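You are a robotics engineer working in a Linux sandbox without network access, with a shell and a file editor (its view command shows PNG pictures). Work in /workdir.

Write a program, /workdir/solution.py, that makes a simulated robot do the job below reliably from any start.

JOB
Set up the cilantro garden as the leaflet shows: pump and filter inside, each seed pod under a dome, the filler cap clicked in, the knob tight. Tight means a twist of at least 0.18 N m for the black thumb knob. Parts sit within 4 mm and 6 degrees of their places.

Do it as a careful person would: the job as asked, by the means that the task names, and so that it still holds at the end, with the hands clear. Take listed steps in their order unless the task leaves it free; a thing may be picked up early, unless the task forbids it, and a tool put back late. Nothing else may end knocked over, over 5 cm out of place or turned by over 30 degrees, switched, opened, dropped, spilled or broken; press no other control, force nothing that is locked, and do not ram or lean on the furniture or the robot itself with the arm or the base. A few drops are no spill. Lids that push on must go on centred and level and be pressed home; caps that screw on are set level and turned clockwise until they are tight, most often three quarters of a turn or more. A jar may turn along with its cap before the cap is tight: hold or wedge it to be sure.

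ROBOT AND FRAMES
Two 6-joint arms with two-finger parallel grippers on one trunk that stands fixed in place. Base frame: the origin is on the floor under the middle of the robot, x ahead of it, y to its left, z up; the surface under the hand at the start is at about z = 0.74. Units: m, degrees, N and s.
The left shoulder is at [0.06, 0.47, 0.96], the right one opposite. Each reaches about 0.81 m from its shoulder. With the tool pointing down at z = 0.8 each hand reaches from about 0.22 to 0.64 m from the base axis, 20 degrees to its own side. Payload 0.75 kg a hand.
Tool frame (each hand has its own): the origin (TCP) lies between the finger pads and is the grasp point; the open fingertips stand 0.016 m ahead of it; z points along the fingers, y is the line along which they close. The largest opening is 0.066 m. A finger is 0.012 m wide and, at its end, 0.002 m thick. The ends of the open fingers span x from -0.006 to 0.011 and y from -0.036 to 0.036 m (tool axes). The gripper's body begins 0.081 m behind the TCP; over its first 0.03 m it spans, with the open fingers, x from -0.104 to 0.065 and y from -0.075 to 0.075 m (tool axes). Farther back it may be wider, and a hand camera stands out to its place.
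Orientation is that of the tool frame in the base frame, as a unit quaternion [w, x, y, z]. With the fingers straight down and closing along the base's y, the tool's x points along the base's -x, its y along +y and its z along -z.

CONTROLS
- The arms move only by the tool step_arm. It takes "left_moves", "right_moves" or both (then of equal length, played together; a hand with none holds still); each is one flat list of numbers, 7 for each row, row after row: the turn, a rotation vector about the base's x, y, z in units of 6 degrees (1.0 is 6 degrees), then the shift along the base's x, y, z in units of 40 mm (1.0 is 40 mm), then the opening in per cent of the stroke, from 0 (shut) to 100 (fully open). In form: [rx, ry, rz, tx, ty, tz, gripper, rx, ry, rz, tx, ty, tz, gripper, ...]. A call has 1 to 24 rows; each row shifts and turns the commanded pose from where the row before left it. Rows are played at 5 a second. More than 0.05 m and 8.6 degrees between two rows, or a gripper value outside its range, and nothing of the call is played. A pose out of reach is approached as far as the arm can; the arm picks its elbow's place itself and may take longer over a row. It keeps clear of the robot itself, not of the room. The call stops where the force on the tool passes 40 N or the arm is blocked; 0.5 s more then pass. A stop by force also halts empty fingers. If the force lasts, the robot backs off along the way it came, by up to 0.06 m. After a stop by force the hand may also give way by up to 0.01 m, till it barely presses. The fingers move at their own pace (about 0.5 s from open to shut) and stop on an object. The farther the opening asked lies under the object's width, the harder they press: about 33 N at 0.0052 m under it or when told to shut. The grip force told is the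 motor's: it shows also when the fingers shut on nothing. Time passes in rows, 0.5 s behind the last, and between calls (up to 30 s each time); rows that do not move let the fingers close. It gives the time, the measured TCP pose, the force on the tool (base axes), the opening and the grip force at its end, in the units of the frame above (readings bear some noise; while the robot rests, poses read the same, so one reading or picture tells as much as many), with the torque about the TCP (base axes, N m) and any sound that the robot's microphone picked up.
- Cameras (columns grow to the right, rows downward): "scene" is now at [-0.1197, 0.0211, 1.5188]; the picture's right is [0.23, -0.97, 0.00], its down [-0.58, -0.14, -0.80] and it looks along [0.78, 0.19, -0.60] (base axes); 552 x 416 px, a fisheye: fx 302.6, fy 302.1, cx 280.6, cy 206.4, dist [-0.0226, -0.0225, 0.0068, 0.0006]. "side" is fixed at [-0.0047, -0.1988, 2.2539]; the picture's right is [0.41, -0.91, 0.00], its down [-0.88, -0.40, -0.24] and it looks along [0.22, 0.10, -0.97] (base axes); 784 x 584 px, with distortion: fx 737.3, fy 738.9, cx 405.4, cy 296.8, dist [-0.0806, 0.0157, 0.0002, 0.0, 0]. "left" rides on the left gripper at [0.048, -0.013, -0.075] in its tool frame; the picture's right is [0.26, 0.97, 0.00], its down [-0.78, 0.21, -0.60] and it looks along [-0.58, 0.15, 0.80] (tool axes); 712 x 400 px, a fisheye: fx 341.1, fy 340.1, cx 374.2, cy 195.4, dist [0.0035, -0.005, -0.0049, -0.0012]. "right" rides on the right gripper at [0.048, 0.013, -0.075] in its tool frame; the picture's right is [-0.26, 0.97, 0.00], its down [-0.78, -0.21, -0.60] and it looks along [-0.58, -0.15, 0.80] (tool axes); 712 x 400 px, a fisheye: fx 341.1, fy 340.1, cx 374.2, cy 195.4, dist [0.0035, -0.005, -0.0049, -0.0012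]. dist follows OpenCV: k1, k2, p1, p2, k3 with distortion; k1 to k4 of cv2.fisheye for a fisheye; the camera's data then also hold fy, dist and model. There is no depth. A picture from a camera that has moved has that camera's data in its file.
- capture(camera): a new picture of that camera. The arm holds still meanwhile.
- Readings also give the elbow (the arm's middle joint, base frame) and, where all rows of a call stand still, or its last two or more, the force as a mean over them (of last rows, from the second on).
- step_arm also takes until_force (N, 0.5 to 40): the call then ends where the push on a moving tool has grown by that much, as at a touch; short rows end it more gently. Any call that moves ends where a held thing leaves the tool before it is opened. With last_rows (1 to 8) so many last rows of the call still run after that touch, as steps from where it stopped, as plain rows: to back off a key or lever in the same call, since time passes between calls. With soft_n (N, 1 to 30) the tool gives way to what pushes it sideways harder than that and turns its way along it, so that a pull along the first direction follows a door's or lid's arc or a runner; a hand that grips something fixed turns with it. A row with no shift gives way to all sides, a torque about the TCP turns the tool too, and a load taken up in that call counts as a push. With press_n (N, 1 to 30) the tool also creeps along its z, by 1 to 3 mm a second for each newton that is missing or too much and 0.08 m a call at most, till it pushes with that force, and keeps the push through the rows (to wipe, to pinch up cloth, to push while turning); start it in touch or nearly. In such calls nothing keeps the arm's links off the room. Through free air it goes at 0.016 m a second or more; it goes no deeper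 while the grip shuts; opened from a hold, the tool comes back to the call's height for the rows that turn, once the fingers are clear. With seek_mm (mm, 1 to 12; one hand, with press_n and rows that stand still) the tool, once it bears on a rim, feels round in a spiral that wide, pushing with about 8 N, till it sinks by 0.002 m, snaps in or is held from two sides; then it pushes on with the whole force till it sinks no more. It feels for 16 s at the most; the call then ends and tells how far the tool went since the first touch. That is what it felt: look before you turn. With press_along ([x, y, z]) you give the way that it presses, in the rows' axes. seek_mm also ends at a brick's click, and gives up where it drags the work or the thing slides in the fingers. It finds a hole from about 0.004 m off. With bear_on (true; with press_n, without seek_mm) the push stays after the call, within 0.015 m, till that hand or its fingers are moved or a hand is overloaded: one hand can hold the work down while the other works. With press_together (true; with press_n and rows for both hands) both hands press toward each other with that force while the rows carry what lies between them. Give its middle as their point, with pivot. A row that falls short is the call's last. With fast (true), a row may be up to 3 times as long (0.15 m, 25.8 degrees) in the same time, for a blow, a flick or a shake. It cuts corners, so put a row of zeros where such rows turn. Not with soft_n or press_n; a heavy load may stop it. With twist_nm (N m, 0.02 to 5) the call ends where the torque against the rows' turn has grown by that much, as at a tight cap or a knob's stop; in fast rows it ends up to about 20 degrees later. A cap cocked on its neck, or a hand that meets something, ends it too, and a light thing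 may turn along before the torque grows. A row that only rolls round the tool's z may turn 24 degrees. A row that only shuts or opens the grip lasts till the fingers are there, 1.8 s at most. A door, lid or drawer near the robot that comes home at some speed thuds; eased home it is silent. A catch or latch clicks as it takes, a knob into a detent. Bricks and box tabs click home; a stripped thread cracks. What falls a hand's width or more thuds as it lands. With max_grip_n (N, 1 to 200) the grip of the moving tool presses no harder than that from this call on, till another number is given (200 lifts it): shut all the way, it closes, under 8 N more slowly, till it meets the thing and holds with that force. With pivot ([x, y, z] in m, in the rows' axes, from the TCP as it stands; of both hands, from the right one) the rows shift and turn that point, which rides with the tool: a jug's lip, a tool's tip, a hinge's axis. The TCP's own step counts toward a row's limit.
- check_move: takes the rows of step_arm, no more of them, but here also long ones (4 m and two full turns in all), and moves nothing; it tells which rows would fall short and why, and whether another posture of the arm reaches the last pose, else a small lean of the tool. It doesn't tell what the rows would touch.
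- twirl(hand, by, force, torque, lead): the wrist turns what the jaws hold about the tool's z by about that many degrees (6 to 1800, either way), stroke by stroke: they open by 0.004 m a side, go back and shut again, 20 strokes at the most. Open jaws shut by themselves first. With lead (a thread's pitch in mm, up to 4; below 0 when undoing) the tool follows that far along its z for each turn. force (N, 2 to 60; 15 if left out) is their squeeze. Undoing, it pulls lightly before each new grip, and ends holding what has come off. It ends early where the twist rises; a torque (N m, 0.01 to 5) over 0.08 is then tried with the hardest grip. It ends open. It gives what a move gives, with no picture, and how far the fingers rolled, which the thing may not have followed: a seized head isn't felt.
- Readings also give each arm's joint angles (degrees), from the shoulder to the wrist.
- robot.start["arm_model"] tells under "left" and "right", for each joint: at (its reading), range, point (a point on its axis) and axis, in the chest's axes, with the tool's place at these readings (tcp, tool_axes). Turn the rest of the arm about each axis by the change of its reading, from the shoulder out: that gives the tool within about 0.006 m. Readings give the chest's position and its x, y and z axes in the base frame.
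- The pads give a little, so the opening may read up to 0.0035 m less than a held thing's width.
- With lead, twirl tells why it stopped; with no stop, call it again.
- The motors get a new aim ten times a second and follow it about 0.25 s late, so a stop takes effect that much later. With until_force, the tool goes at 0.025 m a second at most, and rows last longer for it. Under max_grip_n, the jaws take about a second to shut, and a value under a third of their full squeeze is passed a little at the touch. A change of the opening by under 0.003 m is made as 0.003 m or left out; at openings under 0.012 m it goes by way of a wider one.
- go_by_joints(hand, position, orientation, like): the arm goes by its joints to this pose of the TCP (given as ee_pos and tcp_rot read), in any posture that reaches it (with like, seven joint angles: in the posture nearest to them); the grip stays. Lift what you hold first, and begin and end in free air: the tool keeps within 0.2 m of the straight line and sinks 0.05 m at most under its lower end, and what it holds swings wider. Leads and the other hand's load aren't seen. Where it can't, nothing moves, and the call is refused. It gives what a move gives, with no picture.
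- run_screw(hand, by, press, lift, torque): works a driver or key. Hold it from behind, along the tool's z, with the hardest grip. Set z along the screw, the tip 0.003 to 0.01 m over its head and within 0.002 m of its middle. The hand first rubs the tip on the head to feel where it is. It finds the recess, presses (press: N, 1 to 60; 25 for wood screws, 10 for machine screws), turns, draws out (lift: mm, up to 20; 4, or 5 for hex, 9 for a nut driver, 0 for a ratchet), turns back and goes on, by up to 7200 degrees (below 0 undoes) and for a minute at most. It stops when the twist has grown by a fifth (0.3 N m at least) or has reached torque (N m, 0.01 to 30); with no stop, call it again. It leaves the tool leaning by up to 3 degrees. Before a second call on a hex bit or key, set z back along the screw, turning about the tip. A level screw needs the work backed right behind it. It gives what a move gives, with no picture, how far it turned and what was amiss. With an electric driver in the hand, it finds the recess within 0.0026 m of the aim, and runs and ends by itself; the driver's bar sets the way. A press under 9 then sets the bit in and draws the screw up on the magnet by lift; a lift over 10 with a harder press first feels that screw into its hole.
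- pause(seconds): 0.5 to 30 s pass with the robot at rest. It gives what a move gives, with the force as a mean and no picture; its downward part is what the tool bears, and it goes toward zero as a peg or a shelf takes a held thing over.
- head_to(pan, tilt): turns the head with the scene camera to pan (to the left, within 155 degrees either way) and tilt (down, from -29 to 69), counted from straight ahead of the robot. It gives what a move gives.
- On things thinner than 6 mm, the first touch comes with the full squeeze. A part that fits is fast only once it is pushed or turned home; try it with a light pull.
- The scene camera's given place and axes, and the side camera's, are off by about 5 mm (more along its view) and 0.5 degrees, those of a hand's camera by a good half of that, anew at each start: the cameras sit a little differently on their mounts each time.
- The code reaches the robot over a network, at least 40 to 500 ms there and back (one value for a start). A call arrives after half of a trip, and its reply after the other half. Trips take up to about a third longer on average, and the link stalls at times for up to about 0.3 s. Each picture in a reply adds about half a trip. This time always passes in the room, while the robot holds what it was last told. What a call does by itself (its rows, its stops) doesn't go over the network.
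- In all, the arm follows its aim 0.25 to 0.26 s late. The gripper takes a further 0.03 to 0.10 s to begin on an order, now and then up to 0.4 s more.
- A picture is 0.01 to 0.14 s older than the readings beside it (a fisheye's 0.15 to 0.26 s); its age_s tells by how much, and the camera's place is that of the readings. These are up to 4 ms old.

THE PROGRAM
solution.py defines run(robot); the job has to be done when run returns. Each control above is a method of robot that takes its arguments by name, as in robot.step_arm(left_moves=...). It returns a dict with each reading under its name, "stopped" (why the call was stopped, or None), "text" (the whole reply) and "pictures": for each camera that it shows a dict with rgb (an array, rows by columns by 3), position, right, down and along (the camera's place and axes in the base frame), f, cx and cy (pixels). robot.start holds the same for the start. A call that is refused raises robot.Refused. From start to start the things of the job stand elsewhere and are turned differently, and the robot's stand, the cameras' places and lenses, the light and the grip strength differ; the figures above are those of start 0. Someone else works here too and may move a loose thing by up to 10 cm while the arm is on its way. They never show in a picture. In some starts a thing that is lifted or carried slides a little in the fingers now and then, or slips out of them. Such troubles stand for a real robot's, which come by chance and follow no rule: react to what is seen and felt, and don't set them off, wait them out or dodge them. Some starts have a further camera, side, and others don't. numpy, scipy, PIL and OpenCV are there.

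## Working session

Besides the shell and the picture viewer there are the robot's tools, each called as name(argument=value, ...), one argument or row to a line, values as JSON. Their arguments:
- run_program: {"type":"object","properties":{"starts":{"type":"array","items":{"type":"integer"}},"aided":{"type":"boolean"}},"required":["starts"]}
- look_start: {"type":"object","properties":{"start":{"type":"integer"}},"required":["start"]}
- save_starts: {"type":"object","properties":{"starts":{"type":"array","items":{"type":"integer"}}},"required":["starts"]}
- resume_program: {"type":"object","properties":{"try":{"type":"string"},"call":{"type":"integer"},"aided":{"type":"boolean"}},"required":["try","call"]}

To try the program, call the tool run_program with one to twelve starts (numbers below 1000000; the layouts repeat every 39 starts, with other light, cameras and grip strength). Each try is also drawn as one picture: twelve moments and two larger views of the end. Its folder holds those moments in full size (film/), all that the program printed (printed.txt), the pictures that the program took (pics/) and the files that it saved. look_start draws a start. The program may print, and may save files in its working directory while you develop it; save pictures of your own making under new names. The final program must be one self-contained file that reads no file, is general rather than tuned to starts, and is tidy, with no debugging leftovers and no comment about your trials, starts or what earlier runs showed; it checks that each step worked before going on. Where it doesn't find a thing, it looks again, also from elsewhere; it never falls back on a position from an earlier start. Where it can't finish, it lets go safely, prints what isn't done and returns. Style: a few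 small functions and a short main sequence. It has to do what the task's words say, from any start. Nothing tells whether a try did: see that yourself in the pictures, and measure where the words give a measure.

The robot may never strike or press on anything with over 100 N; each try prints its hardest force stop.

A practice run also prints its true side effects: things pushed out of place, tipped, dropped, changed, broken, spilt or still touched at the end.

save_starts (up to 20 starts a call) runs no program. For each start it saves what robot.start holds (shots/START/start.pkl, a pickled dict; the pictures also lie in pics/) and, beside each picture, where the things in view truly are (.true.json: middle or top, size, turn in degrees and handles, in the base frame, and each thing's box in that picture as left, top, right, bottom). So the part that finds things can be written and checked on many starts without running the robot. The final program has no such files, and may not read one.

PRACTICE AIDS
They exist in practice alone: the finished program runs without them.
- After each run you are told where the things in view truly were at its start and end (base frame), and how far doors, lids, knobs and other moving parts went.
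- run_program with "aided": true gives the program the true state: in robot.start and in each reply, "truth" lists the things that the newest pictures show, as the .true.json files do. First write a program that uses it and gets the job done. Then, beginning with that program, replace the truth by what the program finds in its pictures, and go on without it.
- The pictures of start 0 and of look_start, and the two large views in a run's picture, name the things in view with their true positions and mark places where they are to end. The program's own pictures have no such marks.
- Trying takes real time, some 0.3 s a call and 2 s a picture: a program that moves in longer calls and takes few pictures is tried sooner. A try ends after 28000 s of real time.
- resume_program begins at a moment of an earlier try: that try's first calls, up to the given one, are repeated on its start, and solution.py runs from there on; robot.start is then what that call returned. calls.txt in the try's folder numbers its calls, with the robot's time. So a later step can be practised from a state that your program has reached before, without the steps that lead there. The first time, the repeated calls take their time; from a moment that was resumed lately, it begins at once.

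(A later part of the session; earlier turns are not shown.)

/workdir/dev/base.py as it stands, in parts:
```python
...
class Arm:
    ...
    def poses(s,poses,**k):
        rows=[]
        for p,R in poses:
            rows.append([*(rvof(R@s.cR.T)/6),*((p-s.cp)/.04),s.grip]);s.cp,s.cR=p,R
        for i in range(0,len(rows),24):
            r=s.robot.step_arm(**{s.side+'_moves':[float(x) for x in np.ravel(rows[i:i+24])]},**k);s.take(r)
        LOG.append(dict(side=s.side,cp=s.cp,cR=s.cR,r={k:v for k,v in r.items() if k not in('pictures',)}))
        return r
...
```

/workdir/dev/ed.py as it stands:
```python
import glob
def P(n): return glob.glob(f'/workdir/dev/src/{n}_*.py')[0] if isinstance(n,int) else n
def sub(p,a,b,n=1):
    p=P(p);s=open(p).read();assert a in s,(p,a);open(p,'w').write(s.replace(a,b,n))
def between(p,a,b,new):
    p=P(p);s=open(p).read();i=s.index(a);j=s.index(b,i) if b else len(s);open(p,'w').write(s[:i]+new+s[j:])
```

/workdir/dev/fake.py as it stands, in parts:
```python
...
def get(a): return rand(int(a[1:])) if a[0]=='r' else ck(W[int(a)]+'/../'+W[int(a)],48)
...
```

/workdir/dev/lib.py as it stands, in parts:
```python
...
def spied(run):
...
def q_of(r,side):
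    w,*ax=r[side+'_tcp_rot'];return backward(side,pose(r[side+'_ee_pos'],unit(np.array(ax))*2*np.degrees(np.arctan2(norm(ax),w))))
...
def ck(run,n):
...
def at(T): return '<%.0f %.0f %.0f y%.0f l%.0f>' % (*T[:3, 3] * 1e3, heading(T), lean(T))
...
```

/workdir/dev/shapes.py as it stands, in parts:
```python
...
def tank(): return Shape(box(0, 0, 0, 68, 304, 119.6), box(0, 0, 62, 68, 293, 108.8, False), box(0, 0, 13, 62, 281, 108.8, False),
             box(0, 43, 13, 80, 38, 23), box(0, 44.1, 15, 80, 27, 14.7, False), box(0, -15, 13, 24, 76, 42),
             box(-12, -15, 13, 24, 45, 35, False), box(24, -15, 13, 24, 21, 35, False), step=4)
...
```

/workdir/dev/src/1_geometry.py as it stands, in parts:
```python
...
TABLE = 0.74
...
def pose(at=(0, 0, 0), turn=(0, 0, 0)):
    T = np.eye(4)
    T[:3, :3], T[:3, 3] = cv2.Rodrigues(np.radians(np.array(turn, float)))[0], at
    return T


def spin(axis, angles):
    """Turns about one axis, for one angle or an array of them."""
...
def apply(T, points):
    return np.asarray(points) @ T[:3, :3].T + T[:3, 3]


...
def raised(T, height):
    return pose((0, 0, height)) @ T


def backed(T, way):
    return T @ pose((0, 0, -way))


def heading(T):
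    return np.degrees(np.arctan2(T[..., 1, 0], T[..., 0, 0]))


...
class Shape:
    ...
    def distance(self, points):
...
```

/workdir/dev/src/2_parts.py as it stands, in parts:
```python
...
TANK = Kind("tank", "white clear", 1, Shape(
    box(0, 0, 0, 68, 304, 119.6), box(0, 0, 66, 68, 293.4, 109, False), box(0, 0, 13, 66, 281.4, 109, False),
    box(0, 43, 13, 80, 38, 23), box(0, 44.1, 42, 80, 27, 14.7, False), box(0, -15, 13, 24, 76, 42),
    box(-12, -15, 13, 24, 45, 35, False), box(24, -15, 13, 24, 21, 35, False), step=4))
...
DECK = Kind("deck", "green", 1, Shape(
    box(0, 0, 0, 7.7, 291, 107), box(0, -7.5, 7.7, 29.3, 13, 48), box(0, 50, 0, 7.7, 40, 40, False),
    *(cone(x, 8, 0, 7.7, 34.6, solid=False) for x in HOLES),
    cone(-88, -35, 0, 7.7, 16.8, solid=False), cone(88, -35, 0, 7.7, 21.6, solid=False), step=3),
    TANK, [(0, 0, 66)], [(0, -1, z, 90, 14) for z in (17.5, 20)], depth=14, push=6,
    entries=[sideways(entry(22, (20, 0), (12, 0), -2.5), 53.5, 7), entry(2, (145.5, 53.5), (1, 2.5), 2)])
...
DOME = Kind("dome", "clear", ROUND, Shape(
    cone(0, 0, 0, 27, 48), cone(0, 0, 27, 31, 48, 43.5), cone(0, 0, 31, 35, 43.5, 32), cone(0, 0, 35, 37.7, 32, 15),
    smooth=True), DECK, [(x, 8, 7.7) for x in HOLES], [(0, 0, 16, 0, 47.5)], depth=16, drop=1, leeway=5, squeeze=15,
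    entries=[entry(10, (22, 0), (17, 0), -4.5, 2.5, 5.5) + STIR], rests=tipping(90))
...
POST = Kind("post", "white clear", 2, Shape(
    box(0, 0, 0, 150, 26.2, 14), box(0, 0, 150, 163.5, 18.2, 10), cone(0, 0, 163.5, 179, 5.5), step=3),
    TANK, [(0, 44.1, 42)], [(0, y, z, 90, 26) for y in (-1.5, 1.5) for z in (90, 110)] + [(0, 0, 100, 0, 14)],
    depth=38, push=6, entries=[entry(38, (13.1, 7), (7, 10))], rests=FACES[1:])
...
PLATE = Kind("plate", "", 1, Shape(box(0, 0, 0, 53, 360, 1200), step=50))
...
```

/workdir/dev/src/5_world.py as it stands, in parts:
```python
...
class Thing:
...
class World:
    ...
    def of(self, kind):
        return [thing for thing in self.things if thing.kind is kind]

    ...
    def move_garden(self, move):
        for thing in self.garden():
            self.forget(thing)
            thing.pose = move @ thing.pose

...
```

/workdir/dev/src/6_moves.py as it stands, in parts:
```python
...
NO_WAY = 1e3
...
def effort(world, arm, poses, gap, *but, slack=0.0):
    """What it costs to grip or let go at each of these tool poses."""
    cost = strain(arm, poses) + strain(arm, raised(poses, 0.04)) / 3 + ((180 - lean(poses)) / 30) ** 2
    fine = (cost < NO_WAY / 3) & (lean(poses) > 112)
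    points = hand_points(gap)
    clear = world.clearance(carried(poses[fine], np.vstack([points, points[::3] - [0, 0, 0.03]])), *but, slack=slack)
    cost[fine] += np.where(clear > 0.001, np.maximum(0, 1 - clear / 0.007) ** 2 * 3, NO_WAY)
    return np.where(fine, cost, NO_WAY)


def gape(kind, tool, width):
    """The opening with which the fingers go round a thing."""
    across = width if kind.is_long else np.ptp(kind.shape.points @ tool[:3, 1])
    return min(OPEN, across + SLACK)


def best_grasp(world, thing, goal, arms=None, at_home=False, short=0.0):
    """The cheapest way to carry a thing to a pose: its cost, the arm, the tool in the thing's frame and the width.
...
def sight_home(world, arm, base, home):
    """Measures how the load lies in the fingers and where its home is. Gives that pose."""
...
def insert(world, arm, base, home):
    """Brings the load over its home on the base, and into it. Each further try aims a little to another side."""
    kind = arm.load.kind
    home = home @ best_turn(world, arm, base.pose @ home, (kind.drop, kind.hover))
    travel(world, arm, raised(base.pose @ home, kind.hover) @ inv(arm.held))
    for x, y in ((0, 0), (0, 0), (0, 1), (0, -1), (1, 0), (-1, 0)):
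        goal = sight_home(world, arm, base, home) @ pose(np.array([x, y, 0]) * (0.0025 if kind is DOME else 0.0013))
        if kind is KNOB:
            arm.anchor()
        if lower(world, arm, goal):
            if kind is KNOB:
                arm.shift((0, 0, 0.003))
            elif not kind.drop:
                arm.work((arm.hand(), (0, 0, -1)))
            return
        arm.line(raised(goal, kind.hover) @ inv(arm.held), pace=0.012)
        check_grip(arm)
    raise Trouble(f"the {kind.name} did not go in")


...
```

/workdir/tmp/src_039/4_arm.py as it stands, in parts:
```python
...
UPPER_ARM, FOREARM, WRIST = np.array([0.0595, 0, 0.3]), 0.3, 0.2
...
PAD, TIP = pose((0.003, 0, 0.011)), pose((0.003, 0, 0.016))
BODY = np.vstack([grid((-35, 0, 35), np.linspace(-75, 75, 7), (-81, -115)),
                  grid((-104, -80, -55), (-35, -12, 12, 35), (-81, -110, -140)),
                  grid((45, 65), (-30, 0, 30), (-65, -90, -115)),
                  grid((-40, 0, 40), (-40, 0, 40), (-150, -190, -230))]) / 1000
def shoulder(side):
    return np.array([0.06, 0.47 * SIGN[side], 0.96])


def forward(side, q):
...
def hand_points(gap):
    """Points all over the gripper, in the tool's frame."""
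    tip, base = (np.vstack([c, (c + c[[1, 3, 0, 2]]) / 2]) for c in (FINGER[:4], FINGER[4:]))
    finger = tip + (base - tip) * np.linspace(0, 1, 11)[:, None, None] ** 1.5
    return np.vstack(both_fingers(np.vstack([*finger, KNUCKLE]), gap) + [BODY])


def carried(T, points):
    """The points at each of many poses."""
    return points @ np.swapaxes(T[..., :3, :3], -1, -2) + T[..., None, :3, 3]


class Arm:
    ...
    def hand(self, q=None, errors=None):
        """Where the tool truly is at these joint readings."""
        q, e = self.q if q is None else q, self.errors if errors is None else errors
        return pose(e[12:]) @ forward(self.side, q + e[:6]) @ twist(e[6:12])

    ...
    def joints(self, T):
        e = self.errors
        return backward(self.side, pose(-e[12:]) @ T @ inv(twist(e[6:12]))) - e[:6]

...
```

```bash
cd /workdir/dev; . ~/.env; cat ../tmp/f3.txt ../tmp/f4.txt | tail -n +3 | grep -v 'dome'; pkill -f t24.py; grep -B42 'post did not go in' ../runs/039_start61/log.txt | grep -v 'locate\|route' | cut -c1-170 | head -34; grep -B48 'deck did not go in' ../runs/039_start94/log.txt | grep -v 'locate\|route' | cut -c1-170 | head -30
```

```text
filter 90 l0 r0 l0 cpu 23
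 492   791 seat    cap (0.2 0.4 0.2 | 0.8 0.1 0.2) 0.4
 492   791 step    ===== post cpu 133
 492   791 plan    post <348 375 747 y16 l90> cost 8.6 ('left', '<374 286 760 y-74 l150>', 0.026)
 500   804 grip    post left gap 25.1 grip 30.8 [0.2 1.3 0.1 | 0.1 -0.2 -0.1]
 506   820 hold    post share 0.84 [0.1 -0.1 -0.4 | 0.1 -0.2 0.5]
 508   823 over    post to home (1.8 2.8 43.2 | 10.3 -7.1 0.4) to aim (-0.3 0.7 -0.7 | 0.3 -0.0 0.4) gap 25.1 F [-1.2  4.1 -0.2] 
 509   827 in      post to home (0.3 -1.0 31.9 | 0.0 -0.0 -0.1) to aim (0.3 -1.0 -0.1 | 0.0 -0.0 -0.1) gap 25.1 F [ 0.7 -0.5  0.6] 
   call 511 step_arm ["left hand out of reach, approached as far as the arm can: row 4 (row 4: the arm would meet the robot's body; short by 0.005 m and 1.0 degrees)"] {}
 512   832 in      post to home (0.6 -1.7 3.3 | -0.5 -0.0 -0.3) to aim (0.6 -1.7 3.3 | -0.5 -0.0 -0.3) gap 25.1 F [ 0.38 -1.28  0.64] 
 515   834 hold    post share 0.87 [-1.4 0.5 -0.5 | 0.4 1.0 0.0]
 518   838 over    post to home (1.2 1.7 44.5 | 9.8 -6.8 0.3) to aim (-0.8 -0.2 0.9 | -0.2 0.2 0.3) gap 25.1 F [ 0.8 -3.8 -1.5] 
 519   843 in      post to home (0.1 -0.3 32.1 | -0.2 0.2 -0.3) to aim (0.1 -0.3 0.1 | -0.2 0.2 -0.3) gap 25.1 F [ 1.1 -0.6  0.2] 
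   call 521 step_arm ["left hand out of reach, approached as far as the arm can: row 4 (row 4: the arm would meet the robot's body; short by 0.006 m and 1.0 degrees)"] {}
 522   847 in      post to home (0.3 -0.2 6.5 | -0.5 -0.0 -0.4) to aim (0.3 -0.2 6.5 | -0.5 -0.0 -0.4) gap 25.1 F [ 1.22 -1.64  1.25] 
 525   850 hold    post share 0.88 [0.3 -0.2 -0.2 | -0.1 -0.2 0.2]
 529   855 over    post to home (1.7 1.6 44.0 | 9.7 -6.9 0.1) to aim (-0.3 -0.4 0.3 | -0.3 0.1 0.1) gap 25.1 F [ 0.7  0.5 -0.4] 
 530   860 in      post to home (-0.1 -1.8 33.8 | 0.1 0.3 0.2) to aim (-0.1 -1.8 1.8 | 0.1 0.3 0.2) gap 25.1 F [ 0.  -1.8  0.9] 
   call 532 step_arm ["left hand out of reach, approached as far as the arm can: row 5 (row 5: the arm would meet the robot's body; short by 0.006 m and 1.0 degrees)"] {}
 533   864 in      post to home (0.1 -2.3 5.5 | -0.1 0.1 0.1) to aim (0.1 -2.3 5.5 | -0.1 0.1 0.1) gap 25.1 F [ 0.97 -1.31  1.04] 
 536   867 hold    post share 0.88 [-0.1 -0.0 -0.2 | -0.0 0.1 0.2]
 537   870 over    post to home (2.7 1.6 43.6 | 10.1 -7.2 0.5) to aim (0.7 -0.4 -0.2 | 0.1 -0.2 0.5) gap 25.1 F [-0.5 -0.9  0.5] 
 538   874 in      post to home (-0.2 -1.3 31.5 | -0.3 0.2 -0.5) to aim (-0.2 -1.3 -0.5 | -0.3 0.2 -0.5) gap 25.1 F [ 1.8 -3.   1. ] 
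   call 540 step_arm ["left hand out of reach, approached as far as the arm can: row 4 (row 4: the arm would meet the robot's body; short by 0.007 m and 1.0 degrees)"] {}
 541   879 in      post to home (-0.8 -1.5 8.3 | -0.7 0.2 -0.4) to aim (-0.8 -1.5 8.3 | -0.7 0.2 -0.4) gap 25.1 F [-1.3   0.46  4.22] 
 544   881 hold    post share 0.89 [-1.6 0.6 -0.3 | 0.5 1.1 -0.3]
 546   885 over    post to home (2.4 2.1 42.8 | 10.1 -7.2 0.1) to aim (0.2 -0.0 -1.1 | 0.1 -0.2 0.1) gap 25.1 F [ 1.  -3.4 -2.2] 
 547   889 in      post to home (-0.7 0.2 32.1 | -0.1 0.6 -0.3) to aim (-0.7 0.2 0.1 | -0.1 0.6 -0.3) gap 25.1 F [ 2.2 -0.5  2.4] 
   call 549 step_arm ["left hand out of reach, approached as far as the arm can: row 2 (row 2: the arm would meet the robot's body; short by 0.006 m and 0.0 degrees)"] {}
 550   894 in      post to home (-0.6 0.1 10.2 | -0.6 0.5 -0.5) to aim (-0.6 0.1 10.2 | -0.6 0.5 -0.5) gap 25.1 F [ 0.36 -0.58  2.86] 
 553   896 hold    post share 0.95 [0.9 -0.8 0.0 | -0.5 -0.7 0.2]
 555   900 over    post to home (-1.7 1.6 44.0 | 10.1 7.2 0.3) to aim (0.3 -0.3 0.3 | 0.0 0.2 0.3) gap 25.1 F [ 2.  -3.3 -1.5] 
 556   905 in      post to home (1.6 -1.1 31.8 | 0.3 0.0 -0.3) to aim (1.6 -1.1 -0.2 | 0.3 0.0 -0.3) gap 25.1 F [1.1 2.1 0.9] 
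   call 558 step_arm ["left hand out of reach, approached as far as the arm can: row 2 (row 2: the arm would meet the robot's body; short by 0.006 m and 0.0 degrees)"] {}
 559   909 in      post to home (1.7 -1.0 5.6 | -0.2 -0.3 -0.3) to aim (1.7 -1.0 5.6 | -0.2 -0.3 -0.3) gap 25.1 F [0.88 0.02 1.03] 
 149   287 pull    [15.8 -17.6 -2.4 | -2.6 -0.3 -0.6] gap 7.6 F [ -2.8 -18.5  13.8] 
 155   297 plan    pump <461 451 740 y180 l0> cost 0.6 ('left', '<461 448 773 y90 l180>', 0.044)
 162   310 grip    pump left gap 43.1 grip 23.0 [0.8 -0.6 -1.1 | 0.1 0.3 0.2]
 166   319 hold    pump share 0.63 [0.1 -0.2 -0.2 | 0.1 0.4 0.2]
 167   322 over    pump to home (2.8 -1.7 17.7 | -7.1 -5.5 -0.6) to aim (0.7 0.3 -0.5 | -0.2 0.1 -0.6) gap 43.1 F [-0.8  3.1 -0.5] 
 168   325 in      pump to home (-0.3 0.6 2.4 | 0.7 -0.2 0.4) to aim (-0.3 0.6 -2.6 | 0.7 -0.2 0.4) gap 43.1 F [ 0.5 -0.2  0.8] 
 169   327 in      pump to home (-0.2 0.3 -0.8 | 0.4 0.1 0.6) to aim (-0.2 0.3 -0.8 | 0.4 0.1 0.6) gap 43.1 F [-0.77  0.84 10.88] 
 175   335 seat    pump (1.1 0.2 -1.0 | 1.1 -2.1 1.0) 1.1
 175   335 step    ===== filter cpu 91
 175   335 plan    filter <316 344 740 y46 l0> cost 2.8 ('left', '<314 342 781 y46 l180>', 0.034)
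 182   347 grip    filter left gap 33.3 grip 13.1 [-1.2 0.6 -1.6 | -0.0 -0.1 0.2]
 186   355 hold    filter share 0.83 [0.1 -0.2 -0.3 | -0.5 -0.1 0.0]
 190   361 over    filter to home (-2.1 -1.5 16.8 | -5.9 9.0 0.1) to aim (-0.0 0.6 -0.5 | 0.1 0.0 0.1) gap 33.3 F [ 0.6 -0.9 -1.6] 
 191   365 in      filter to home (-0.5 0.0 2.2 | -0.0 0.1 -0.1) to aim (-0.5 0.0 -2.8 | -0.0 0.1 -0.1) gap 33.3 F [-0.2  1.4  1.8] 
 192   367 in      filter to home (0.2 0.6 -0.9 | 0.0 0.0 -0.2) to aim (0.2 0.6 -0.9 | 0.0 0.0 -0.2) gap 33.3 F [ 0.46 -0.33 11.15] 
 198   374 seat    filter (0.1 -0.5 -1.1 | 0.2 -0.5 -0.1) 1.3
 198   374 step    ===== deck cpu 94
 198   374 plan    deck <113 -1 833 y-90 l0> cost 2.6 ('left', '<115 -1 864 y-180 l180>', 0.014)
 205   388 grip    deck left gap 13.7 grip 22.7 [1.8 0.1 -0.2 | 0.3 -0.2 -0.2]
 209   393 hold    deck share 0.84 [0.1 -0.0 0.2 | -0.1 0.0 -0.1]
 213   399 over    deck to home (15.9 -27.0 8.7 | 0.2 -0.4 12.2) to aim (2.0 0.6 1.7 | 0.2 -0.4 0.2) gap 13.7 F [ 1.9 -2.8 -3.3] 
 214   403 in      deck to home (-0.7 -22.0 5.4 | -0.8 0.3 -0.6) to aim (-0.7 -6.0 -1.6 | -0.8 0.3 -0.6) gap 13.7 F [-3.1 -1.2 -3.3] 
 217   406 hold    deck share 0.84 [-0.0 0.0 0.0 | 0.0 0.0 0.1]
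 221   412 over    deck to home (14.0 -27.8 8.2 | -0.2 0.1 12.3) to aim (-0.0 0.2 1.2 | -0.2 0.1 0.3) gap 13.7 F [ 1.3  0.2 -3.8] 
 222   416 in      deck to home (3.1 -21.9 8.4 | -0.6 -0.1 -0.3) to aim (3.1 -5.9 1.4 | -0.6 -0.1 -0.3) gap 13.7 F [-3.6 -2.7 -5.2] 
 225   419 hold    deck share 0.83 [-0.1 -0.0 -0.0 | 0.1 0.1 0.2]
 228   424 over    deck to home (14.4 -27.6 6.5 | -0.0 0.3 11.9) to aim (0.4 0.3 -0.5 | 0.0 0.3 -0.1) gap 13.7 F [-2.3  3.8 -1.1] 
 229   428 in      deck to home (3.3 -23.7 6.1 | -1.3 -0.0 -0.2) to aim (3.3 -7.7 -0.9 | -1.3 -0.0 -0.2) gap 13.7 F [-6.2  0.6 -5.7] 
 232   431 hold    deck share 0.84 [-0.0 -0.0 0.0 | 0.0 0.0 -0.0]
 236   437 over    deck to home (14.4 -25.8 7.2 | 0.2 -0.3 12.4) to aim (0.7 2.1 0.2 | 0.1 -0.3 0.4) gap 13.7 F [ 2.8 -4.6 -3.6] 
```

```bash
cd /workdir/dev; . ~/.env; grep -c "robot's body" ../runs/03[6-9]_start*/log.txt | grep -v ':0'; cat > t25.py <<'E'
from lib import *
import re
plate=Thing(PLATE,pose((0,0,.78)))
for d in sorted(glob.glob('../runs/03[1679]_start*')):
    run=d.split('/')[-1];L=open(d+'/log.txt').read()
    if "robot's body" not in L: continue
    S=spied(run)
    for n,side,sh in re.findall(r'call (\d+) step_arm \["(\w+) hand.*robot\'s body; short by (\S+)',L)[:4]:
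        r=S[int(n)+(1 if 'pause' in S[int(n)+1]['head'] else 0)];q=q_of(r,side);T=forward(side,q);P=hand_points(r[side+'_finger_gap']);D=plate.distance(apply(T,P));k=D.argmin()
        el=shoulder(side)+(spin(2,q[0])@spin(1,q[1]))[:3,:3]@UPPER_ARM
        print(run,n,side,sh,at(T),'z',T[:3,2].round(2),'x',T[:3,0].round(2),'min %.3f'%D[k],P[k],'wrist',backed(T,.2)[:3,3].round(3),'elbow',el.round(2),q.round(0))
E
python t25.py; grep -o 'body.\{0,200\}' ../runs/039_start61/spy.txt | head -2; python sh.py 039_start61 514 s=1 raw=1 2>/dev/null; ls ../runs/039_start61/ | head -20 | tr '\n' ' '
```

```text
../runs/036_start82/log.txt:3
../runs/036_start89/log.txt:3
../runs/037_start17/log.txt:4
../runs/037_start22/log.txt:2
../runs/037_start58/log.txt:1
../runs/039_start24/log.txt:1
../runs/039_start61/log.txt:7
031_start43 689 left 0.004 <342 34 870 y-2 l121> z [ 0.86 -0.   -0.51] x [ 0.51 -0.02  0.86] min 0.014 [-0.104  0.035 -0.11 ] wrist [0.17  0.034 0.972] elbow [0.11 0.25 1.17] [-76.  36.  95.  74.  60.  58.]
036_start82 674 left 0.008 <245 336 765 y88 l179> z [ 0.01 -0.02 -1.  ] x [ 0.03  1.   -0.02] min 0.010 [-0.025 -0.054 -0.05 ] wrist [0.243 0.341 0.965] elbow [0.15 0.4  1.24] [-35.  11. 148.  -2.  20.  58.]
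036_start82 675 left 0.006 <245 336 765 y88 l179> z [ 0.01 -0.02 -1.  ] x [ 0.03  1.   -0.02] min 0.010 [-0.025 -0.054 -0.05 ] wrist [0.243 0.341 0.965] elbow [0.15 0.4  1.24] [-35.  11. 148.  -2.  20.  58.]
036_start82 676 left 0.007 <245 336 765 y88 l179> z [ 0.01 -0.02 -1.  ] x [ 0.03  1.   -0.02] min 0.010 [-0.025 -0.054 -0.05 ] wrist [0.243 0.341 0.965] elbow [0.15 0.4  1.24] [-35.  11. 148.  -2.  20.  58.]
036_start89 183 left 0.007 <206 249 776 y44 l130> z [-0.55 -0.53 -0.65] x [ 0.47  0.45 -0.76] min 0.001 [-0.0076 -0.0321 -0.0011] wrist [0.315 0.355 0.906] elbow [0.24 0.39 1.19] [-24.  29. 135. -58.  57. 162.]
036_start89 184 left 0.007 <206 249 776 y44 l130> z [-0.55 -0.53 -0.65] x [ 0.47  0.45 -0.76] min 0.001 [-0.0076 -0.0321 -0.0011] wrist [0.315 0.355 0.906] elbow [0.24 0.39 1.19] [-24.  29. 135. -58.  57. 162.]
036_start89 185 left 0.007 <206 249 776 y44 l130> z [-0.55 -0.53 -0.65] x [ 0.47  0.45 -0.76] min 0.001 [-0.0076 -0.0321 -0.0011] wrist [0.315 0.355 0.906] elbow [0.24 0.39 1.19] [-24.  29. 135. -58.  57. 162.]
037_start17 603 right 0.017 <279 -184 833 y-176 l130> z [ 0.77  0.06 -0.64] x [-0.64 -0.05 -0.77] min 0.005 [ 0.065  0.03  -0.065] wrist [ 0.125 -0.196  0.961] elbow [ 0.09 -0.33  1.23] [ 77.  17. 136. -84.  47. 145.]
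037_start17 605 right 0.005 <279 -184 833 y-176 l130> z [ 0.77  0.06 -0.64] x [-0.64 -0.05 -0.77] min 0.005 [ 0.065  0.03  -0.065] wrist [ 0.125 -0.196  0.961] elbow [ 0.09 -0.33  1.23] [ 77.  17. 136. -84.  47. 145.]
037_start17 609 right 0.023 <278 -184 832 y-176 l130> z [ 0.77  0.06 -0.64] x [-0.64 -0.04 -0.77] min 0.005 [ 0.065  0.03  -0.065] wrist [ 0.125 -0.196  0.96 ] elbow [ 0.09 -0.33  1.23] [ 77.  18. 136. -84.  47. 145.]
037_start17 611 right 0.023 <278 -185 832 y-176 l130> z [ 0.77  0.06 -0.64] x [-0.64 -0.05 -0.77] min 0.005 [ 0.065  0.03  -0.065] wrist [ 0.125 -0.196  0.959] elbow [ 0.09 -0.33  1.23] [ 77.  18. 136. -84.  47. 145.]
037_start22 503 left 0.008 <329 15 876 y-3 l120> z [ 0.87 -0.07 -0.49] x [ 0.49 -0.02  0.87] min 0.007 [-0.104 -0.035 -0.11 ] wrist [0.156 0.03  0.975] elbow [0.11 0.25 1.17] [-78.  35.  95.  76.  59.  57.]
037_start22 513 left 0.004 <329 15 875 y-4 l120> z [ 0.87 -0.08 -0.49] x [ 0.49 -0.03  0.87] min 0.006 [-0.104 -0.035 -0.11 ] wrist [0.156 0.031 0.974] elbow [0.11 0.25 1.17] [-78.  35.  96.  76.  58.  57.]
037_start58 683 left 0.006 <334 26 875 y-2 l119> z [ 0.87 -0.03 -0.48] x [ 0.48 -0.01  0.88] min 0.006 [-0.104  0.035 -0.11 ] wrist [0.159 0.032 0.972] elbow [0.11 0.25 1.17] [-77.  36.  96.  76.  61.  56.]
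039_start24 579 left 0.006 <332 30 877 y-3 l119> z [ 0.88 -0.02 -0.48] x [ 0.48 -0.02  0.88] min 0.005 [-0.104  0.035 -0.11 ] wrist [0.157 0.035 0.973] elbow [0.11 0.25 1.17] [-77.  35.  96.  76.  61.  57.]
039_start61 511 left 0.005 <314 26 876 y-4 l120> z [ 0.86 -0.08 -0.5 ] x [ 0.5  -0.03  0.87] min 0.006 [-0.104 -0.035 -0.11 ] wrist [0.141 0.042 0.975] elbow [0.1  0.26 1.18] [-79.  33.  99.  76.  59.  55.]
039_start61 521 left 0.006 <312 26 879 y-4 l119> z [ 0.87 -0.09 -0.48] x [ 0.48 -0.03  0.88] min 0.007 [-0.104 -0.035 -0.11 ] wrist [0.137 0.044 0.975] elbow [0.1  0.26 1.18] [-80.  33. 100.  77.  60.  54.]
039_start61 532 left 0.006 <313 26 878 y-3 l119> z [ 0.87 -0.08 -0.49] x [ 0.49 -0.03  0.87] min 0.008 [-0.104 -0.035 -0.11 ] wrist [0.14  0.043 0.976] elbow [0.1  0.26 1.18] [-79.  33. 100.  77.  59.  54.]
039_start61 540 left 0.007 <314 25 881 y-4 l119> z [ 0.87 -0.1  -0.48] x [ 0.48 -0.03  0.88] min 0.009 [-0.104 -0.035 -0.11 ] wrist [0.139 0.045 0.977] elbow [0.1  0.26 1.18] [-79.  33. 100.  78.  59.  54.]
body; short by 0.005 m and 1.0 degrees) | right_ee_pos: [0.247, -0.4217, 1.1133] | right_tcp_rot: [-0.029, 0.014, 0.999, -0.002] | right_force: [1.0, -0.4, 1.2] | right_torque: [0.02, 0.05, 0.04] | right_
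body; short by 0.006 m and 1.0 degrees) | right_ee_pos: [0.247, -0.4217, 1.1133] | right_tcp_rot: [-0.029, 0.013, 1.0, -0.002] | right_force: [0.1, 1.1, 0.0] | right_torque: [0.01, -0.01, 0.0] | right_fin
calls.txt ck0048.bin ck0126.bin ck0148.bin ck0173.bin ck0195.bin ck0219.bin ck0243.bin ck0265.bin ck0286.bin ck0310.bin ck0334.bin ck0357.bin ck0380.bin ck0402.bin ck0423.bin ck0446.bin ck0468.bin ck0492.bin ck0574.bin 
```

```bash
cd /workdir/dev; . ~/.env; cat > e.py <<'E'
from ed import *
sub(6,'''    return np.where(fine, cost, NO_WAY)
''','''    cost[fine] += 400 * np.maximum(0, 0.02 - world.plate.distance(carried(poses[fine], BODY)).min(-1))
    return np.where(fine, cost, NO_WAY)
''')
E
python e.py; for d in ../runs/03[79]_start*; do echo -n "${d##*/} "; grep ' in  *deck' $d/log.txt | sed 's/.*to home (\([^|]*\)|.* \([-0-9.]*\)) to aim.*/[\1\2]/' | tr '\n' ' ' | cut -c1-330; echo; done; cat > t26.py <<'E'
from fake import *
import re
for run in ['039_start61','039_start24','037_start22','037_start58','039_start117','039_start125','039_start94']:
    n=int([a for a,b in re.findall(r'^ *(\d+) +\d+ step +===== (\w+)',open(f'../runs/{run}/log.txt').read(),re.M) if b=='post'][0]);w=ck(run,n);t=w.of(POST)[0];g=w.of(TANK)[0].pose@POST.homes[0]
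    c,arm,tool,wd=best_grasp(w,t,g,at_home=True)
    if arm is None: print(run,'none');continue
    P=g@POST.turns@tool;e=effort(w,arm,P,.032,t);print(run,'%.1f'%c,tool[:3,3],at(P[e.argmin()]),'plate %.3f'%w.plate.distance(apply(P[e.argmin()],BODY)).min())
E
python t26.py
```

```text
037_start118 [-1.5 -9.0 6.6 -0.6] [0.6 1.1 1.2 -0.1] [0.4 0.9 0.8 -0.1] 

037_start15 [-0.8 -12.9 8.4 0.3] [0.0 -0.0 1.0 0.4] [-0.1 -0.3 0.8 0.5] 

037_start17 [-1.5 -8.0 9.0 0.3] [0.4 0.8 2.5 0.2] [0.4 0.6 2.4 0.2] 

037_start20 [-1.3 -11.1 3.7 -0.1] [-0.4 0.3 1.6 -0.1] [-0.8 -0.3 0.7 0.0] 

037_start21 [-0.4 -9.2 9.0 0.3] [0.2 0.4 1.0 -0.2] [-0.1 0.1 1.0 -0.2] 

037_start22 [3.8 -23.3 8.5 -0.1] [-1.6 -9.8 10.2 0.5] [-1.2 0.2 0.9 0.0] [-1.2 0.1 0.7 0.0] 

037_start51 [-0.9 -10.9 8.9 0.5] [0.3 0.3 0.8 0.0] [-0.4 -0.7 0.8 0.0] 

037_start52 [-1.3 -10.9 5.4 -0.1] [0.4 1.0 1.0 -0.0] [-0.5 0.5 0.5 -0.1] 

037_start53 [0.5 -9.0 12.3 0.3] [0.4 0.3 2.4 0.1] [0.4 0.2 2.5 0.1] 

037_start55 [-0.9 -13.2 5.6 0.4] [0.3 0.8 1.1 0.3] [-0.3 0.2 0.9 0.4] 

037_start58 [2.1 -14.5 10.3 -0.0] [2.6 0.2 3.0 -0.3] [2.3 -1.3 3.2 -0.3] [0.6 -22.1 5.1 -0.7] [2.1 -14.1 9.6 -0.3] [2.6 0.8 2.9 -0.3] [2.5 0.7 3.0 -0.2] [1.9 -12.9 12.5 -0.2] [3.3 -0.1 3.8 -0.1] [0.8 -12.8 9.8 -0.1] [1.4 1.7 2.8 0.1] [1.6 1.0 2.1 -0.0] 

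037_start89 [-1.4 -9.1 4.4 -0.1] [0.5 0.1 1.1 -0.2] [0.6 0.1 1.0 -0.2] 

039_start117 [-1.2 -12.4 8.2 0.0] [-0.2 -0.2 0.6 0.0] [-0.7 -0.3 0.5 0.0] 

039_start119 [-0.5 -21.7 6.8 0.1] [1.1 -14.0 4.7 -0.4] [1.2 1.2 1.6 -0.1] [1.2 1.2 1.3 0.0] 

039_start123 [-1.9 -12.4 8.2 -0.1] [-1.1 1.0 0.9 -0.2] [-1.0 0.2 0.1 -0.0] 

039_start125 [-1.5 -12.1 7.0 0.0] [0.1 -0.2 0.8 0.0] [0.0 -0.4 0.6 0.0] 

039_start126 [-1.0 -10.8 9.0 -0.1] [-0.5 0.6 2.0 -0.3] [-0.5 0.2 1.6 -0.2] 

039_start127 [-0.3 -8.9 4.8 -0.2] [1.5 -4.5 2.2 0.1] [1.6 -4.6 2.2 0.1] 

039_start23 
039_start24 [-0.9 -13.7 8.1 0.2] [0.5 0.2 0.4 0.0] [0.0 -0.6 0.3 -0.1] 

039_start25 [-1.8 -13.9 4.7 -0.5] [-1.0 0.6 1.2 -0.3] [-1.0 0.5 0.4 -0.2] 

039_start26 
039_start61 [-0.5 -7.6 10.1 0.3] [-0.3 -0.2 0.9 -0.0] [-0.3 -0.3 0.1 -0.1] 

039_start94 [-0.7 -22.0 5.4 -0.6] [3.1 -21.9 8.4 -0.3] [3.3 -23.7 6.1 -0.2] [1.2 -21.0 9.0 -0.5] [0.8 -22.0 5.5 0.1] [0.2 -22.3 7.9 -0.5] [-1.4 -9.8 8.3 0.2] [-0.2 -0.2 0.6 0.0] [-0.8 -0.6 0.5 0.0] 

039_start61 13.9 [0.     0.0125 0.0929] <323 38 875 y-2 l120> plate 0.007
039_start24 8.2 [0.     0.0125 0.1129] <340 40 895 y1 l120> plate 0.027
037_start22 12.7 [0.     0.0125 0.0929] <338 27 875 y-1 l120> plate 0.010
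037_start58 none
039_start117 9.9 [0.     0.0125 0.1129] <345 29 895 y-2 l120> plate 0.027
039_start125 8.4 [0.     0.0125 0.1129] <343 32 895 y-1 l120> plate 0.027
039_start94 none
```

```bash
cd /workdir/dev; . ~/.env; grep -A32 'post did not go in' ../runs/039_start61/log.txt | grep -v 'locate\|route' | cut -c1-170 | head -14; grep -A22 'deck did not go in' ../runs/039_start94/log.txt | grep -v 'route' | cut -c1-130 | head -12; python - <<'E'
from lib import *
for run,ns in (('039_start94',None),('039_start61',None)):
    for f in sorted(glob.glob(f'../runs/{run}/ck*.bin'))[1:7]+sorted(glob.glob(f'../runs/{run}/ck*.bin'))[-5:-3]:
        n=int(f[-8:-4]);w=ck(run,n);T=w.of(TANK)[0].pose;print(n,(T[:2,3]*1e3).round(1),'%.1f'%heading(T),end=' | ')
    print()
E
grep -h 'post to home' ../runs/03[79]_start*/log.txt | grep -c over; for d in ../runs/03[79]_start*; do grep 'plan    post\|aside   post' $d/log.txt | cut -c12-110 | tr '\n' ' '; grep -c 'over    post' $d/log.txt; done
```

```text
Trouble: the post did not go in
 566   928 hold    post share 0.99 [0.3 -0.2 1.4 | 0.6 0.0 -0.1]
 574   937 map     22 things
 574   937 step    ===== post cpu 149
 574   937 plan    post <458 378 747 y0 l90> cost 7.4 ('left', '<458 285 760 y-90 l150>', 0.026)
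 581   945 grip    post left gap 25.1 grip 31.1 [0.3 -0.8 -0.4 | 0.1 -0.3 0.1]
 586   959 hold    post share 0.90 [-0.0 -0.3 -0.8 | -0.2 -0.1 0.1]
 590   963 over    post to home (2.7 2.0 44.3 | 9.9 -7.0 0.4) to aim (0.8 0.1 0.4 | -0.1 -0.0 0.4) gap 25.1 F [ 0.1 -4.1 -1.4] 
 591   968 in      post to home (0.1 -2.1 30.2 | 0.1 0.3 -0.5) to aim (0.1 -2.1 -1.8 | 0.1 0.3 -0.5) gap 25.1 F [ 0.4 -1.5  1.5] 
   call 593 step_arm ["left hand out of reach, approached as far as the arm can: row 4 (row 4: the arm would meet the robot's body; short by 0.007 m and 1.0 degrees)"] {}
 594   973 in      post to home (-0.0 -2.3 1.7 | -0.6 0.4 -0.6) to aim (-0.0 -2.3 1.7 | -0.6 0.4 -0.6) gap 25.1 F [ 1.13 -1.58  1.21] 
 600   978 seat    post (0.3 2.4 1.0 | 1.0 0.3 -1.2) 1.5
 600   978 step    ===== lamp cpu 154
 600   978 plan    lamp <678 79 740 y-98 l0> cost 1000.0 None
Trouble: the deck did not go in
 254   470 locate  tank share 0.64 [1.1 3.9 -0.1 | -0.0 -0.0 0.1]
 258   482 hold    deck share 0.84 [0.0 0.1 0.1 | -0.0 -0.1 -0.1]
 265   491 map     22 things
 265   491 step    ===== deck cpu 104
 265   491 plan    deck <115 1 833 y90 l0> cost 2.6 ('left', '<113 1 864 y-0 l180>', 0.014)
 268   495 locate  deck share 0.75 [-0.1 0.0 2.0 | -0.2 0.1 -0.1]
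 274   503 grip    deck left gap 13.7 grip 23.2 [-0.5 -2.0 -0.9 | -0.5 0.3 0.0]
 279   514 hold    deck share 0.84 [-0.2 0.1 -0.1 | 0.2 -0.1 -0.1]
 283   520 over    deck to home (13.5 -29.2 7.2 | -0.1 0.0 11.8) to aim (-0.8 -1.1 0.2 | -0.1 0.0 -0.2) gap 13.7 F [ 0.9 -2.8 -3.7
 284   524 in      deck to home (-1.4 -9.8 8.3 | 0.2 -0.3 0.2) to aim (-1.4 6.2 1.3 | 0.2 -0.3 0.2) gap 13.7 F [-0.3 -1.4 -4.8] 
 285   528 in      deck to home (-0.2 -0.2 0.6 | -0.5 -0.5 0.0) to aim (-0.2 -0.2 0.6 | -0.5 -0.5 0.0) gap 13.7 F [ 3.1 -4.7 -1.6]
175 [318.1  35.2] -90.7 | 198 [318.6  33.9] -90.6 | 265 [320.1  38. ] -90.5 | 292 [319.2  38.8] -90.5 | 315 [318.9  39. ] -90.6 | 337 [319.   38.7] -90.5 | 634 [319.1  38.6] -90.6 | 678 [319.   38.6] -90.6 | 
126 [292.5  38.5] -91.5 | 148 [292.5  38.2] -91.6 | 173 [292.4  38.6] -91.6 | 195 [292.3  38.7] -91.7 | 219 [292.   38.4] -91.7 | 243 [291.8  38.6] -91.7 | 574 [292.2  38.2] -91.7 | 600 [291.  39.] -91.6 | 
30
aside   post <448 353 747 y-15 l90> <428 432 747 y135 l90> left plan    post <428 430 747 y135 l90> cost 8.9 ('left', '<508 510 760 y45 l150>', 0.026) 1
plan    post <432 424 747 y0 l90> cost 7.4 ('left', '<432 331 760 y-90 l150>', 0.026) 1
plan    post <399 513 747 y1 l90> cost 7.4 ('left', '<401 420 760 y-89 l150>', 0.026) 1
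aside   post <386 303 747 y-11 l90> <440 348 747 y135 l90> left plan    post <440 349 747 y135 l90> cost 8.4 ('left', '<519 429 760 y45 l150>', 0.026) 1
plan    post <429 478 747 y2 l90> cost 7.4 ('left', '<433 385 760 y-88 l150>', 0.026) 1
plan    post <347 375 747 y16 l90> cost 8.6 ('left', '<373 286 760 y-74 l150>', 0.026) 2
plan    post <469 402 747 y-25 l90> cost 7.4 ('left', '<431 317 760 y-115 l150>', 0.026) 1
plan    post <449 495 747 y3 l90> cost 8.2 ('left', '<455 383 760 y-87 l150>', 0.026) 1
plan    post <469 325 747 y-1 l90> cost 7.6 ('left', '<468 232 760 y-91 l150>', 0.026) 1
plan    post <551 257 747 y-2 l90> cost 1000.0 None aside   post <551 257 747 y-2 l90> <552 255 747 y180 l90> left plan    post <550 256 747 y-180 l90> cost 7.4 ('left', '<550 349 760 y90 l150>', 0.026) 1
aside   post <397 277 747 y9 l90> <396 344 747 y-135 l90> left plan    post <396 343 747 y-135 l90> cost 1000.0 None aside   post <396 343 747 y-135 l90> <480 79 747 y180 l90> left plan    post <480 80 747 y-180 l90> cost 7.4 ('left', '<480 173 760 y90 l150>', 0.026) 1
plan    post <456 382 747 y-24 l90> cost 8.2 ('left', '<410 278 760 y-114 l150>', 0.026) 1
plan    post <415 335 747 y36 l90> cost 9.2 ('left', '<470 260 760 y-54 l150>', 0.026) 1
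plan    post <511 492 747 y-19 l90> cost 8.2 ('left', '<474 386 760 y-109 l150>', 0.026) 1
aside   post <476 493 747 y-4 l90> <496 403 747 y180 l90> left plan    post <495 402 747 y-180 l90> cost 8.2 ('left', '<495 515 760 y90 l150>', 0.026) 1
plan    post <423 417 747 y16 l90> cost 7.6 ('left', '<448 328 760 y-74 l150>', 0.026) 1
plan    post <370 431 747 y0 l90> cost 7.5 ('left', '<370 338 760 y-90 l150>', 0.026) 2
plan    post <409 415 747 y5 l90> cost 8.3 ('left', '<419 302 760 y-85 l150>', 0.026) 1
0
plan    post <447 499 747 y0 l90> cost 7.4 ('left', '<447 406 760 y-90 l150>', 0.026) 1
plan    post <438 340 747 y3 l90> cost 8.3 ('left', '<444 227 760 y-87 l150>', 0.026) 1
0
plan    post <348 375 747 y16 l90> cost 8.6 ('left', '<374 286 760 y-74 l150>', 0.026) plan    post <458 378 747 y0 l90> cost 7.4 ('left', '<458 285 760 y-90 l150>', 0.026) 7
plan    post <550 257 747 y-2 l90> cost 1000.0 None aside   post <550 257 747 y-2 l90> <552 255 747 y180 l90> left plan    post <551 256 747 y-180 l90> cost 7.4 ('left', '<551 349 760 y90 l150>', 0.026) 1
```

```bash
cd /workdir/dev; . ~/.env; cat > t27.py <<'E'
from fake import *
w=ck('039_start61',492);t=w.of(POST)[0];tank=w.of(TANK)[0];arm=w.arms[0];arm.errors*=0
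for yaw in (-90,90):
  for y in (.012,.035):
    for x in (.275,.29,.305,.32,.335):
        w.move_garden(pose((x,y,TABLE),(0,0,yaw))@inv(tank.pose));g=tank.pose@POST.homes[0];out=[]
        for grip,wd in POST.grips:
            for l in (-60,60):
                P=g@POST.turns@grip@spin(1,180-l)@inv(PAD);e=effort(w,arm,P,wd+.006,t);k=e.argmin()
                if e[k]<NO_WAY: out.append((e[k],'z%.0f w%.0f l%d %.1f p%.0f'%(grip[2,3]*1e3,wd*1e3,l,e[k],1e3*w.plate.distance(apply(P[k],BODY)).min())))
        d={}
        for e,s in sorted(out): d.setdefault(tuple(s.split()[:3]),s)
        print(yaw,x,y,' | '.join(d.values()))
for z in (.09,.11):
  for l in (-60,60):
    grip=pose((0,.0015,z),(0,0,90));w.move_garden(pose((.292,.038,TABLE),(0,0,-91.7))@inv(tank.pose));P=tank.pose@POST.homes[0]@POST.turns@grip@spin(1,180-l)@inv(PAD);print(z,l,arm.joints(P).round(0).tolist(),arm.joints(raised(P,.04)).round(0).tolist())
for grip,wd in POST.grips:
    P=t.pose@POST.turns[:,None]@grip@spin(1,180-np.array([-60,60]))@inv(PAD);print(grip[:3,3],heading(grip),effort(w,arm,P,gape(POST,grip,wd)).round(1).tolist())
E
python t27.py
```

```text
-90 0.275 0.012 z110 w26 l60 4.0 p43 | z90 w26 l60 4.0 p36 | z100 w14 l60 5.5 p67 | z110 w26 l-60 7.1 p12 | z90 w26 l-60 9.3 p7
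-90 0.29 0.012 z110 w26 l-60 4.0 p22 | z110 w26 l60 4.0 p56 | z90 w26 l60 4.0 p36 | z100 w14 l60 5.0 p79 | z90 w26 l-60 9.3 p7
-90 0.305 0.012 z110 w26 l-60 4.0 p27 | z110 w26 l60 4.0 p56 | z90 w26 l60 4.0 p48 | z100 w14 l60 4.6 p94 | z90 w26 l-60 7.1 p12
-90 0.32 0.012 z110 w26 l-60 4.0 p27 | z90 w26 l-60 4.0 p22 | z110 w26 l60 4.0 p64 | z90 w26 l60 4.0 p48 | z100 w14 l60 4.3 p109
-90 0.335 0.012 z110 w26 l-60 4.0 p39 | z90 w26 l-60 4.0 p22 | z110 w26 l60 4.0 p68 | z90 w26 l60 4.0 p57 | z100 w14 l60 4.2 p124
-90 0.275 0.035 z110 w26 l60 4.0 p43 | z90 w26 l60 4.0 p36 | z100 w14 l60 5.5 p67 | z110 w26 l-60 7.1 p12 | z90 w26 l-60 9.3 p7
-90 0.29 0.035 z110 w26 l-60 4.0 p22 | z110 w26 l60 4.0 p56 | z90 w26 l60 4.0 p36 | z100 w14 l60 5.0 p79 | z90 w26 l-60 9.3 p7
-90 0.305 0.035 z110 w26 l-60 4.0 p27 | z110 w26 l60 4.0 p56 | z90 w26 l60 4.0 p48 | z100 w14 l60 4.6 p94 | z90 w26 l-60 7.1 p12
-90 0.32 0.035 z110 w26 l-60 4.0 p27 | z90 w26 l-60 4.0 p22 | z110 w26 l60 4.0 p64 | z90 w26 l60 4.0 p48 | z100 w14 l60 4.4 p109
-90 0.335 0.035 z110 w26 l-60 4.0 p39 | z90 w26 l-60 4.0 p22 | z110 w26 l60 4.0 p68 | z90 w26 l60 4.0 p57 | z100 w14 l60 4.2 p124
90 0.275 0.012 z110 w26 l60 4.0 p43 | z90 w26 l60 4.0 p23 | z90 w26 l-60 6.0 p113 | z110 w26 l-60 6.4 p131
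90 0.29 0.012 z110 w26 l60 4.0 p43 | z90 w26 l60 4.0 p23 | z110 w26 l-60 7.1 p12
90 0.305 0.012 z110 w26 l60 4.0 p43 | z90 w26 l60 4.0 p23 | z110 w26 l-60 7.1 p12
90 0.32 0.012 z110 w26 l60 4.0 p43 | z90 w26 l60 4.0 p23 | z110 w26 l-60 7.1 p12
90 0.335 0.012 z110 w26 l60 4.0 p43 | z90 w26 l60 4.0 p23 | z110 w26 l-60 7.1 p12
90 0.275 0.035 z110 w26 l60 4.0 p43 | z90 w26 l60 4.0 p23 | z90 w26 l-60 5.5 p113 | z110 w26 l-60 5.8 p131
90 0.29 0.035 z110 w26 l60 4.0 p43 | z90 w26 l60 4.0 p23 | z90 w26 l-60 6.0 p113 | z110 w26 l-60 6.4 p133
90 0.305 0.035 z110 w26 l60 4.0 p43 | z90 w26 l60 4.0 p23 | z110 w26 l-60 7.1 p12
90 0.32 0.035 z110 w26 l60 4.0 p43 | z90 w26 l60 4.0 p23 | z110 w26 l-60 7.1 p12
90 0.335 0.035 z110 w26 l60 4.0 p43 | z90 w26 l60 4.0 p23 | z110 w26 l-60 7.1 p12
0.09 -60 [[-44.0, 77.0, 11.0, -50.0, 131.0, -62.0], [-78.0, 34.0, 99.0, 75.0, 61.0, 55.0]] [[-44.0, 74.0, 11.0, -53.0, 133.0, -66.0], [-78.0, 29.0, 98.0, 72.0, 62.0, 62.0]]
0.09 60 [[-77.0, 33.0, 98.0, 75.0, 61.0, -123.0], [-44.0, 77.0, 11.0, -51.0, 131.0, 117.0]] [[-77.0, 28.0, 97.0, 72.0, 62.0, -117.0], [-44.0, 73.0, 11.0, -53.0, 133.0, 113.0]]
0.11 -60 [[-44.0, 76.0, 11.0, -51.0, 132.0, -64.0], [-78.0, 31.0, 98.0, 73.0, 62.0, 58.0]] [[-44.0, 72.0, 11.0, -54.0, 134.0, -68.0], [-78.0, 27.0, 97.0, 70.0, 63.0, 65.0]]
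0.11 60 [[-77.0, 31.0, 98.0, 73.0, 61.0, -120.0], [-44.0, 75.0, 11.0, -52.0, 132.0, 115.0]] [[-77.0, 26.0, 96.0, 70.0, 63.0, -114.0], [-44.0, 72.0, 11.0, -54.0, 134.0, 111.0]]
[ 0.     -0.0015  0.09  ] 90.0 [[1002.0, 1000.0], [1000.0, 2.4]]
[ 0.     -0.0015  0.11  ] 90.0 [[1002.0, 1000.0], [1000.0, 1001.0]]
[0.     0.0015 0.09  ] 90.0 [[4.1, 1000.0], [1000.0, 1001.0]]
[0.     0.0015 0.11  ] 90.0 [[1002.0, 1000.0], [1000.0, 1001.0]]
[0.  0.  0.1] 0.0 [[1000.0, 1000.0], [1000.0, 1000.0]]
```

```bash
cd /workdir/dev; . ~/.env; cat > e.py <<'E'
from ed import *
sub(6,'''    cost[fine] += 400 * np.maximum(0, 0.02 - world.plate.distance(carried(poses[fine], BODY)).min(-1))
''','''    cost[fine] += np.interp(world.plate.distance(carried(poses[fine], BODY)).min(-1), (0.008, 0.009, 0.02), (NO_WAY, 4, 0))
''')
sub(6,'''    for x, y in ((0, 0), (0, 0), (0, 1), (0, -1), (1, 0), (-1, 0)):
        goal = sight_home(world, arm, base, home) @ pose(np.array([x, y, 0]) * (0.0025 if kind is DOME else 0.0013))
''','''    for x, y in ((0, 0), (0, 0), (1, 0), (-1, 0), (0, 1), (0, -1)):
        goal = sight_home(world, arm, base, home) @ pose(np.array([x, y, 0]) * {DOME: 0.0025, DECK: 0.0035}.get(kind, 0.0013))
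''')
E
python e.py; export OMP_NUM_THREADS=1; (python fake.py 22 19 23 16 > ../tmp/f1.txt 2>&1 &); python fake.py 26 11 10 3 > ../tmp/f2.txt 2>&1; sleep 15; cat ../tmp/f1.txt ../tmp/f2.txt
```

```text
22 deR3 ASIDE cap l PULL puL1 fiL3 deL3 baR2 baR5 baR2 baR3 poR3 poR5 poR3 poR4 doR1 doR3 doR1 doR2 gaL2 caL2 poL9 lamp! PULL Trouble: the lamp had to be drawn nearer
DRAWN <619 118 740 y-98 l0> lamp! ASIDE lamp l laL3 knob! ASIDE knob l knL2 => OK 22 calls 407 cpu 44
19 deR3 ASIDE post l ASIDE gauge l PULL PULL pump! ASIDE pump r puR1 fiL3 deL3 baR2 baR5 baR2 baR3 poR3 poR6 poR3 poR4 doR1 doR3 doR1 doR2 gaL2 caL4 post! ASIDE post l poL8 laL4 knL2 => OK 19 calls 420 cpu 37
23 deR3 ASIDE post l ASIDE cap l ASIDE knob l PULL PULL puL1 filter! ASIDE filter l fiL3 deL3 baR2 baR4 baR2 baR3 poR3 poR4 poR3 poR5 doR1 doR2 doR1 doR1 gaL2 caL2 poL11 lamp! ASIDE lamp l laL3 knL3 => OK 23 calls 441 cpu 35
16 deR3 ASIDE cap l ASIDE filter l ASIDE pump l PULL PULL puL1 fiL3 deL3 baR2 baR5 baR3 baR6 poR3 poR5 poR3 poR4 doR1 doR3 doR1 doR7 gaL2 caL2 post! ASIDE post l poL8 lamp! PULL Trouble: the lamp had to be drawn nearer
DRAWN <646 223 740 y-122 l0> lamp! ASIDE lamp l laL3 knL2 => OK 16 calls 444 cpu 34
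26 deR3 PULL PULL puL1 filter! ASIDE filter r fiR3 deL3 baR2 baR5 baR4 baR5 poR3 poR6 poR3 poR4 doR1 doR3 doR1 doR2 gaL6 caL2 poL8 laL3 knL7 => OK 26 calls 372 cpu 34
11 deL3 ASIDE knob l ASIDE dome r PULL PULL puL1 filter! ASIDE filter l fiL3 deL3 baR5 baR2 baR3 baR2 poR5 poR3 poR3 poR3 doR3 doR1 doR2 doR1 gaL4 caL2 poL11 laL3 knL2 => OK 11 calls 406 cpu 45
10 deL3 ASIDE dome r PULL PULL puL1 fiL3 deL3 baR5 baR2 baR3 baR3 poR5 poR3 poR4 poR4 doR3 doR1 doR2 doR5 gaL5 caL2 poL11 laL3 knL2 => OK 10 calls 372 cpu 22
3 deR3 ASIDE gauge l ASIDE cap l ASIDE filter l ASIDE basket r ASIDE pump l PULL PULL puL1 fiL3 deL3 baR5 baR2 baR3 baR2 poR5 poR3 poR4 poR5 doR3 doR1 doR2 doR1 gaL5 caL2 post! ASIDE post l poL11 laL5 knL2 => OK 3 calls 451 cpu 42
```

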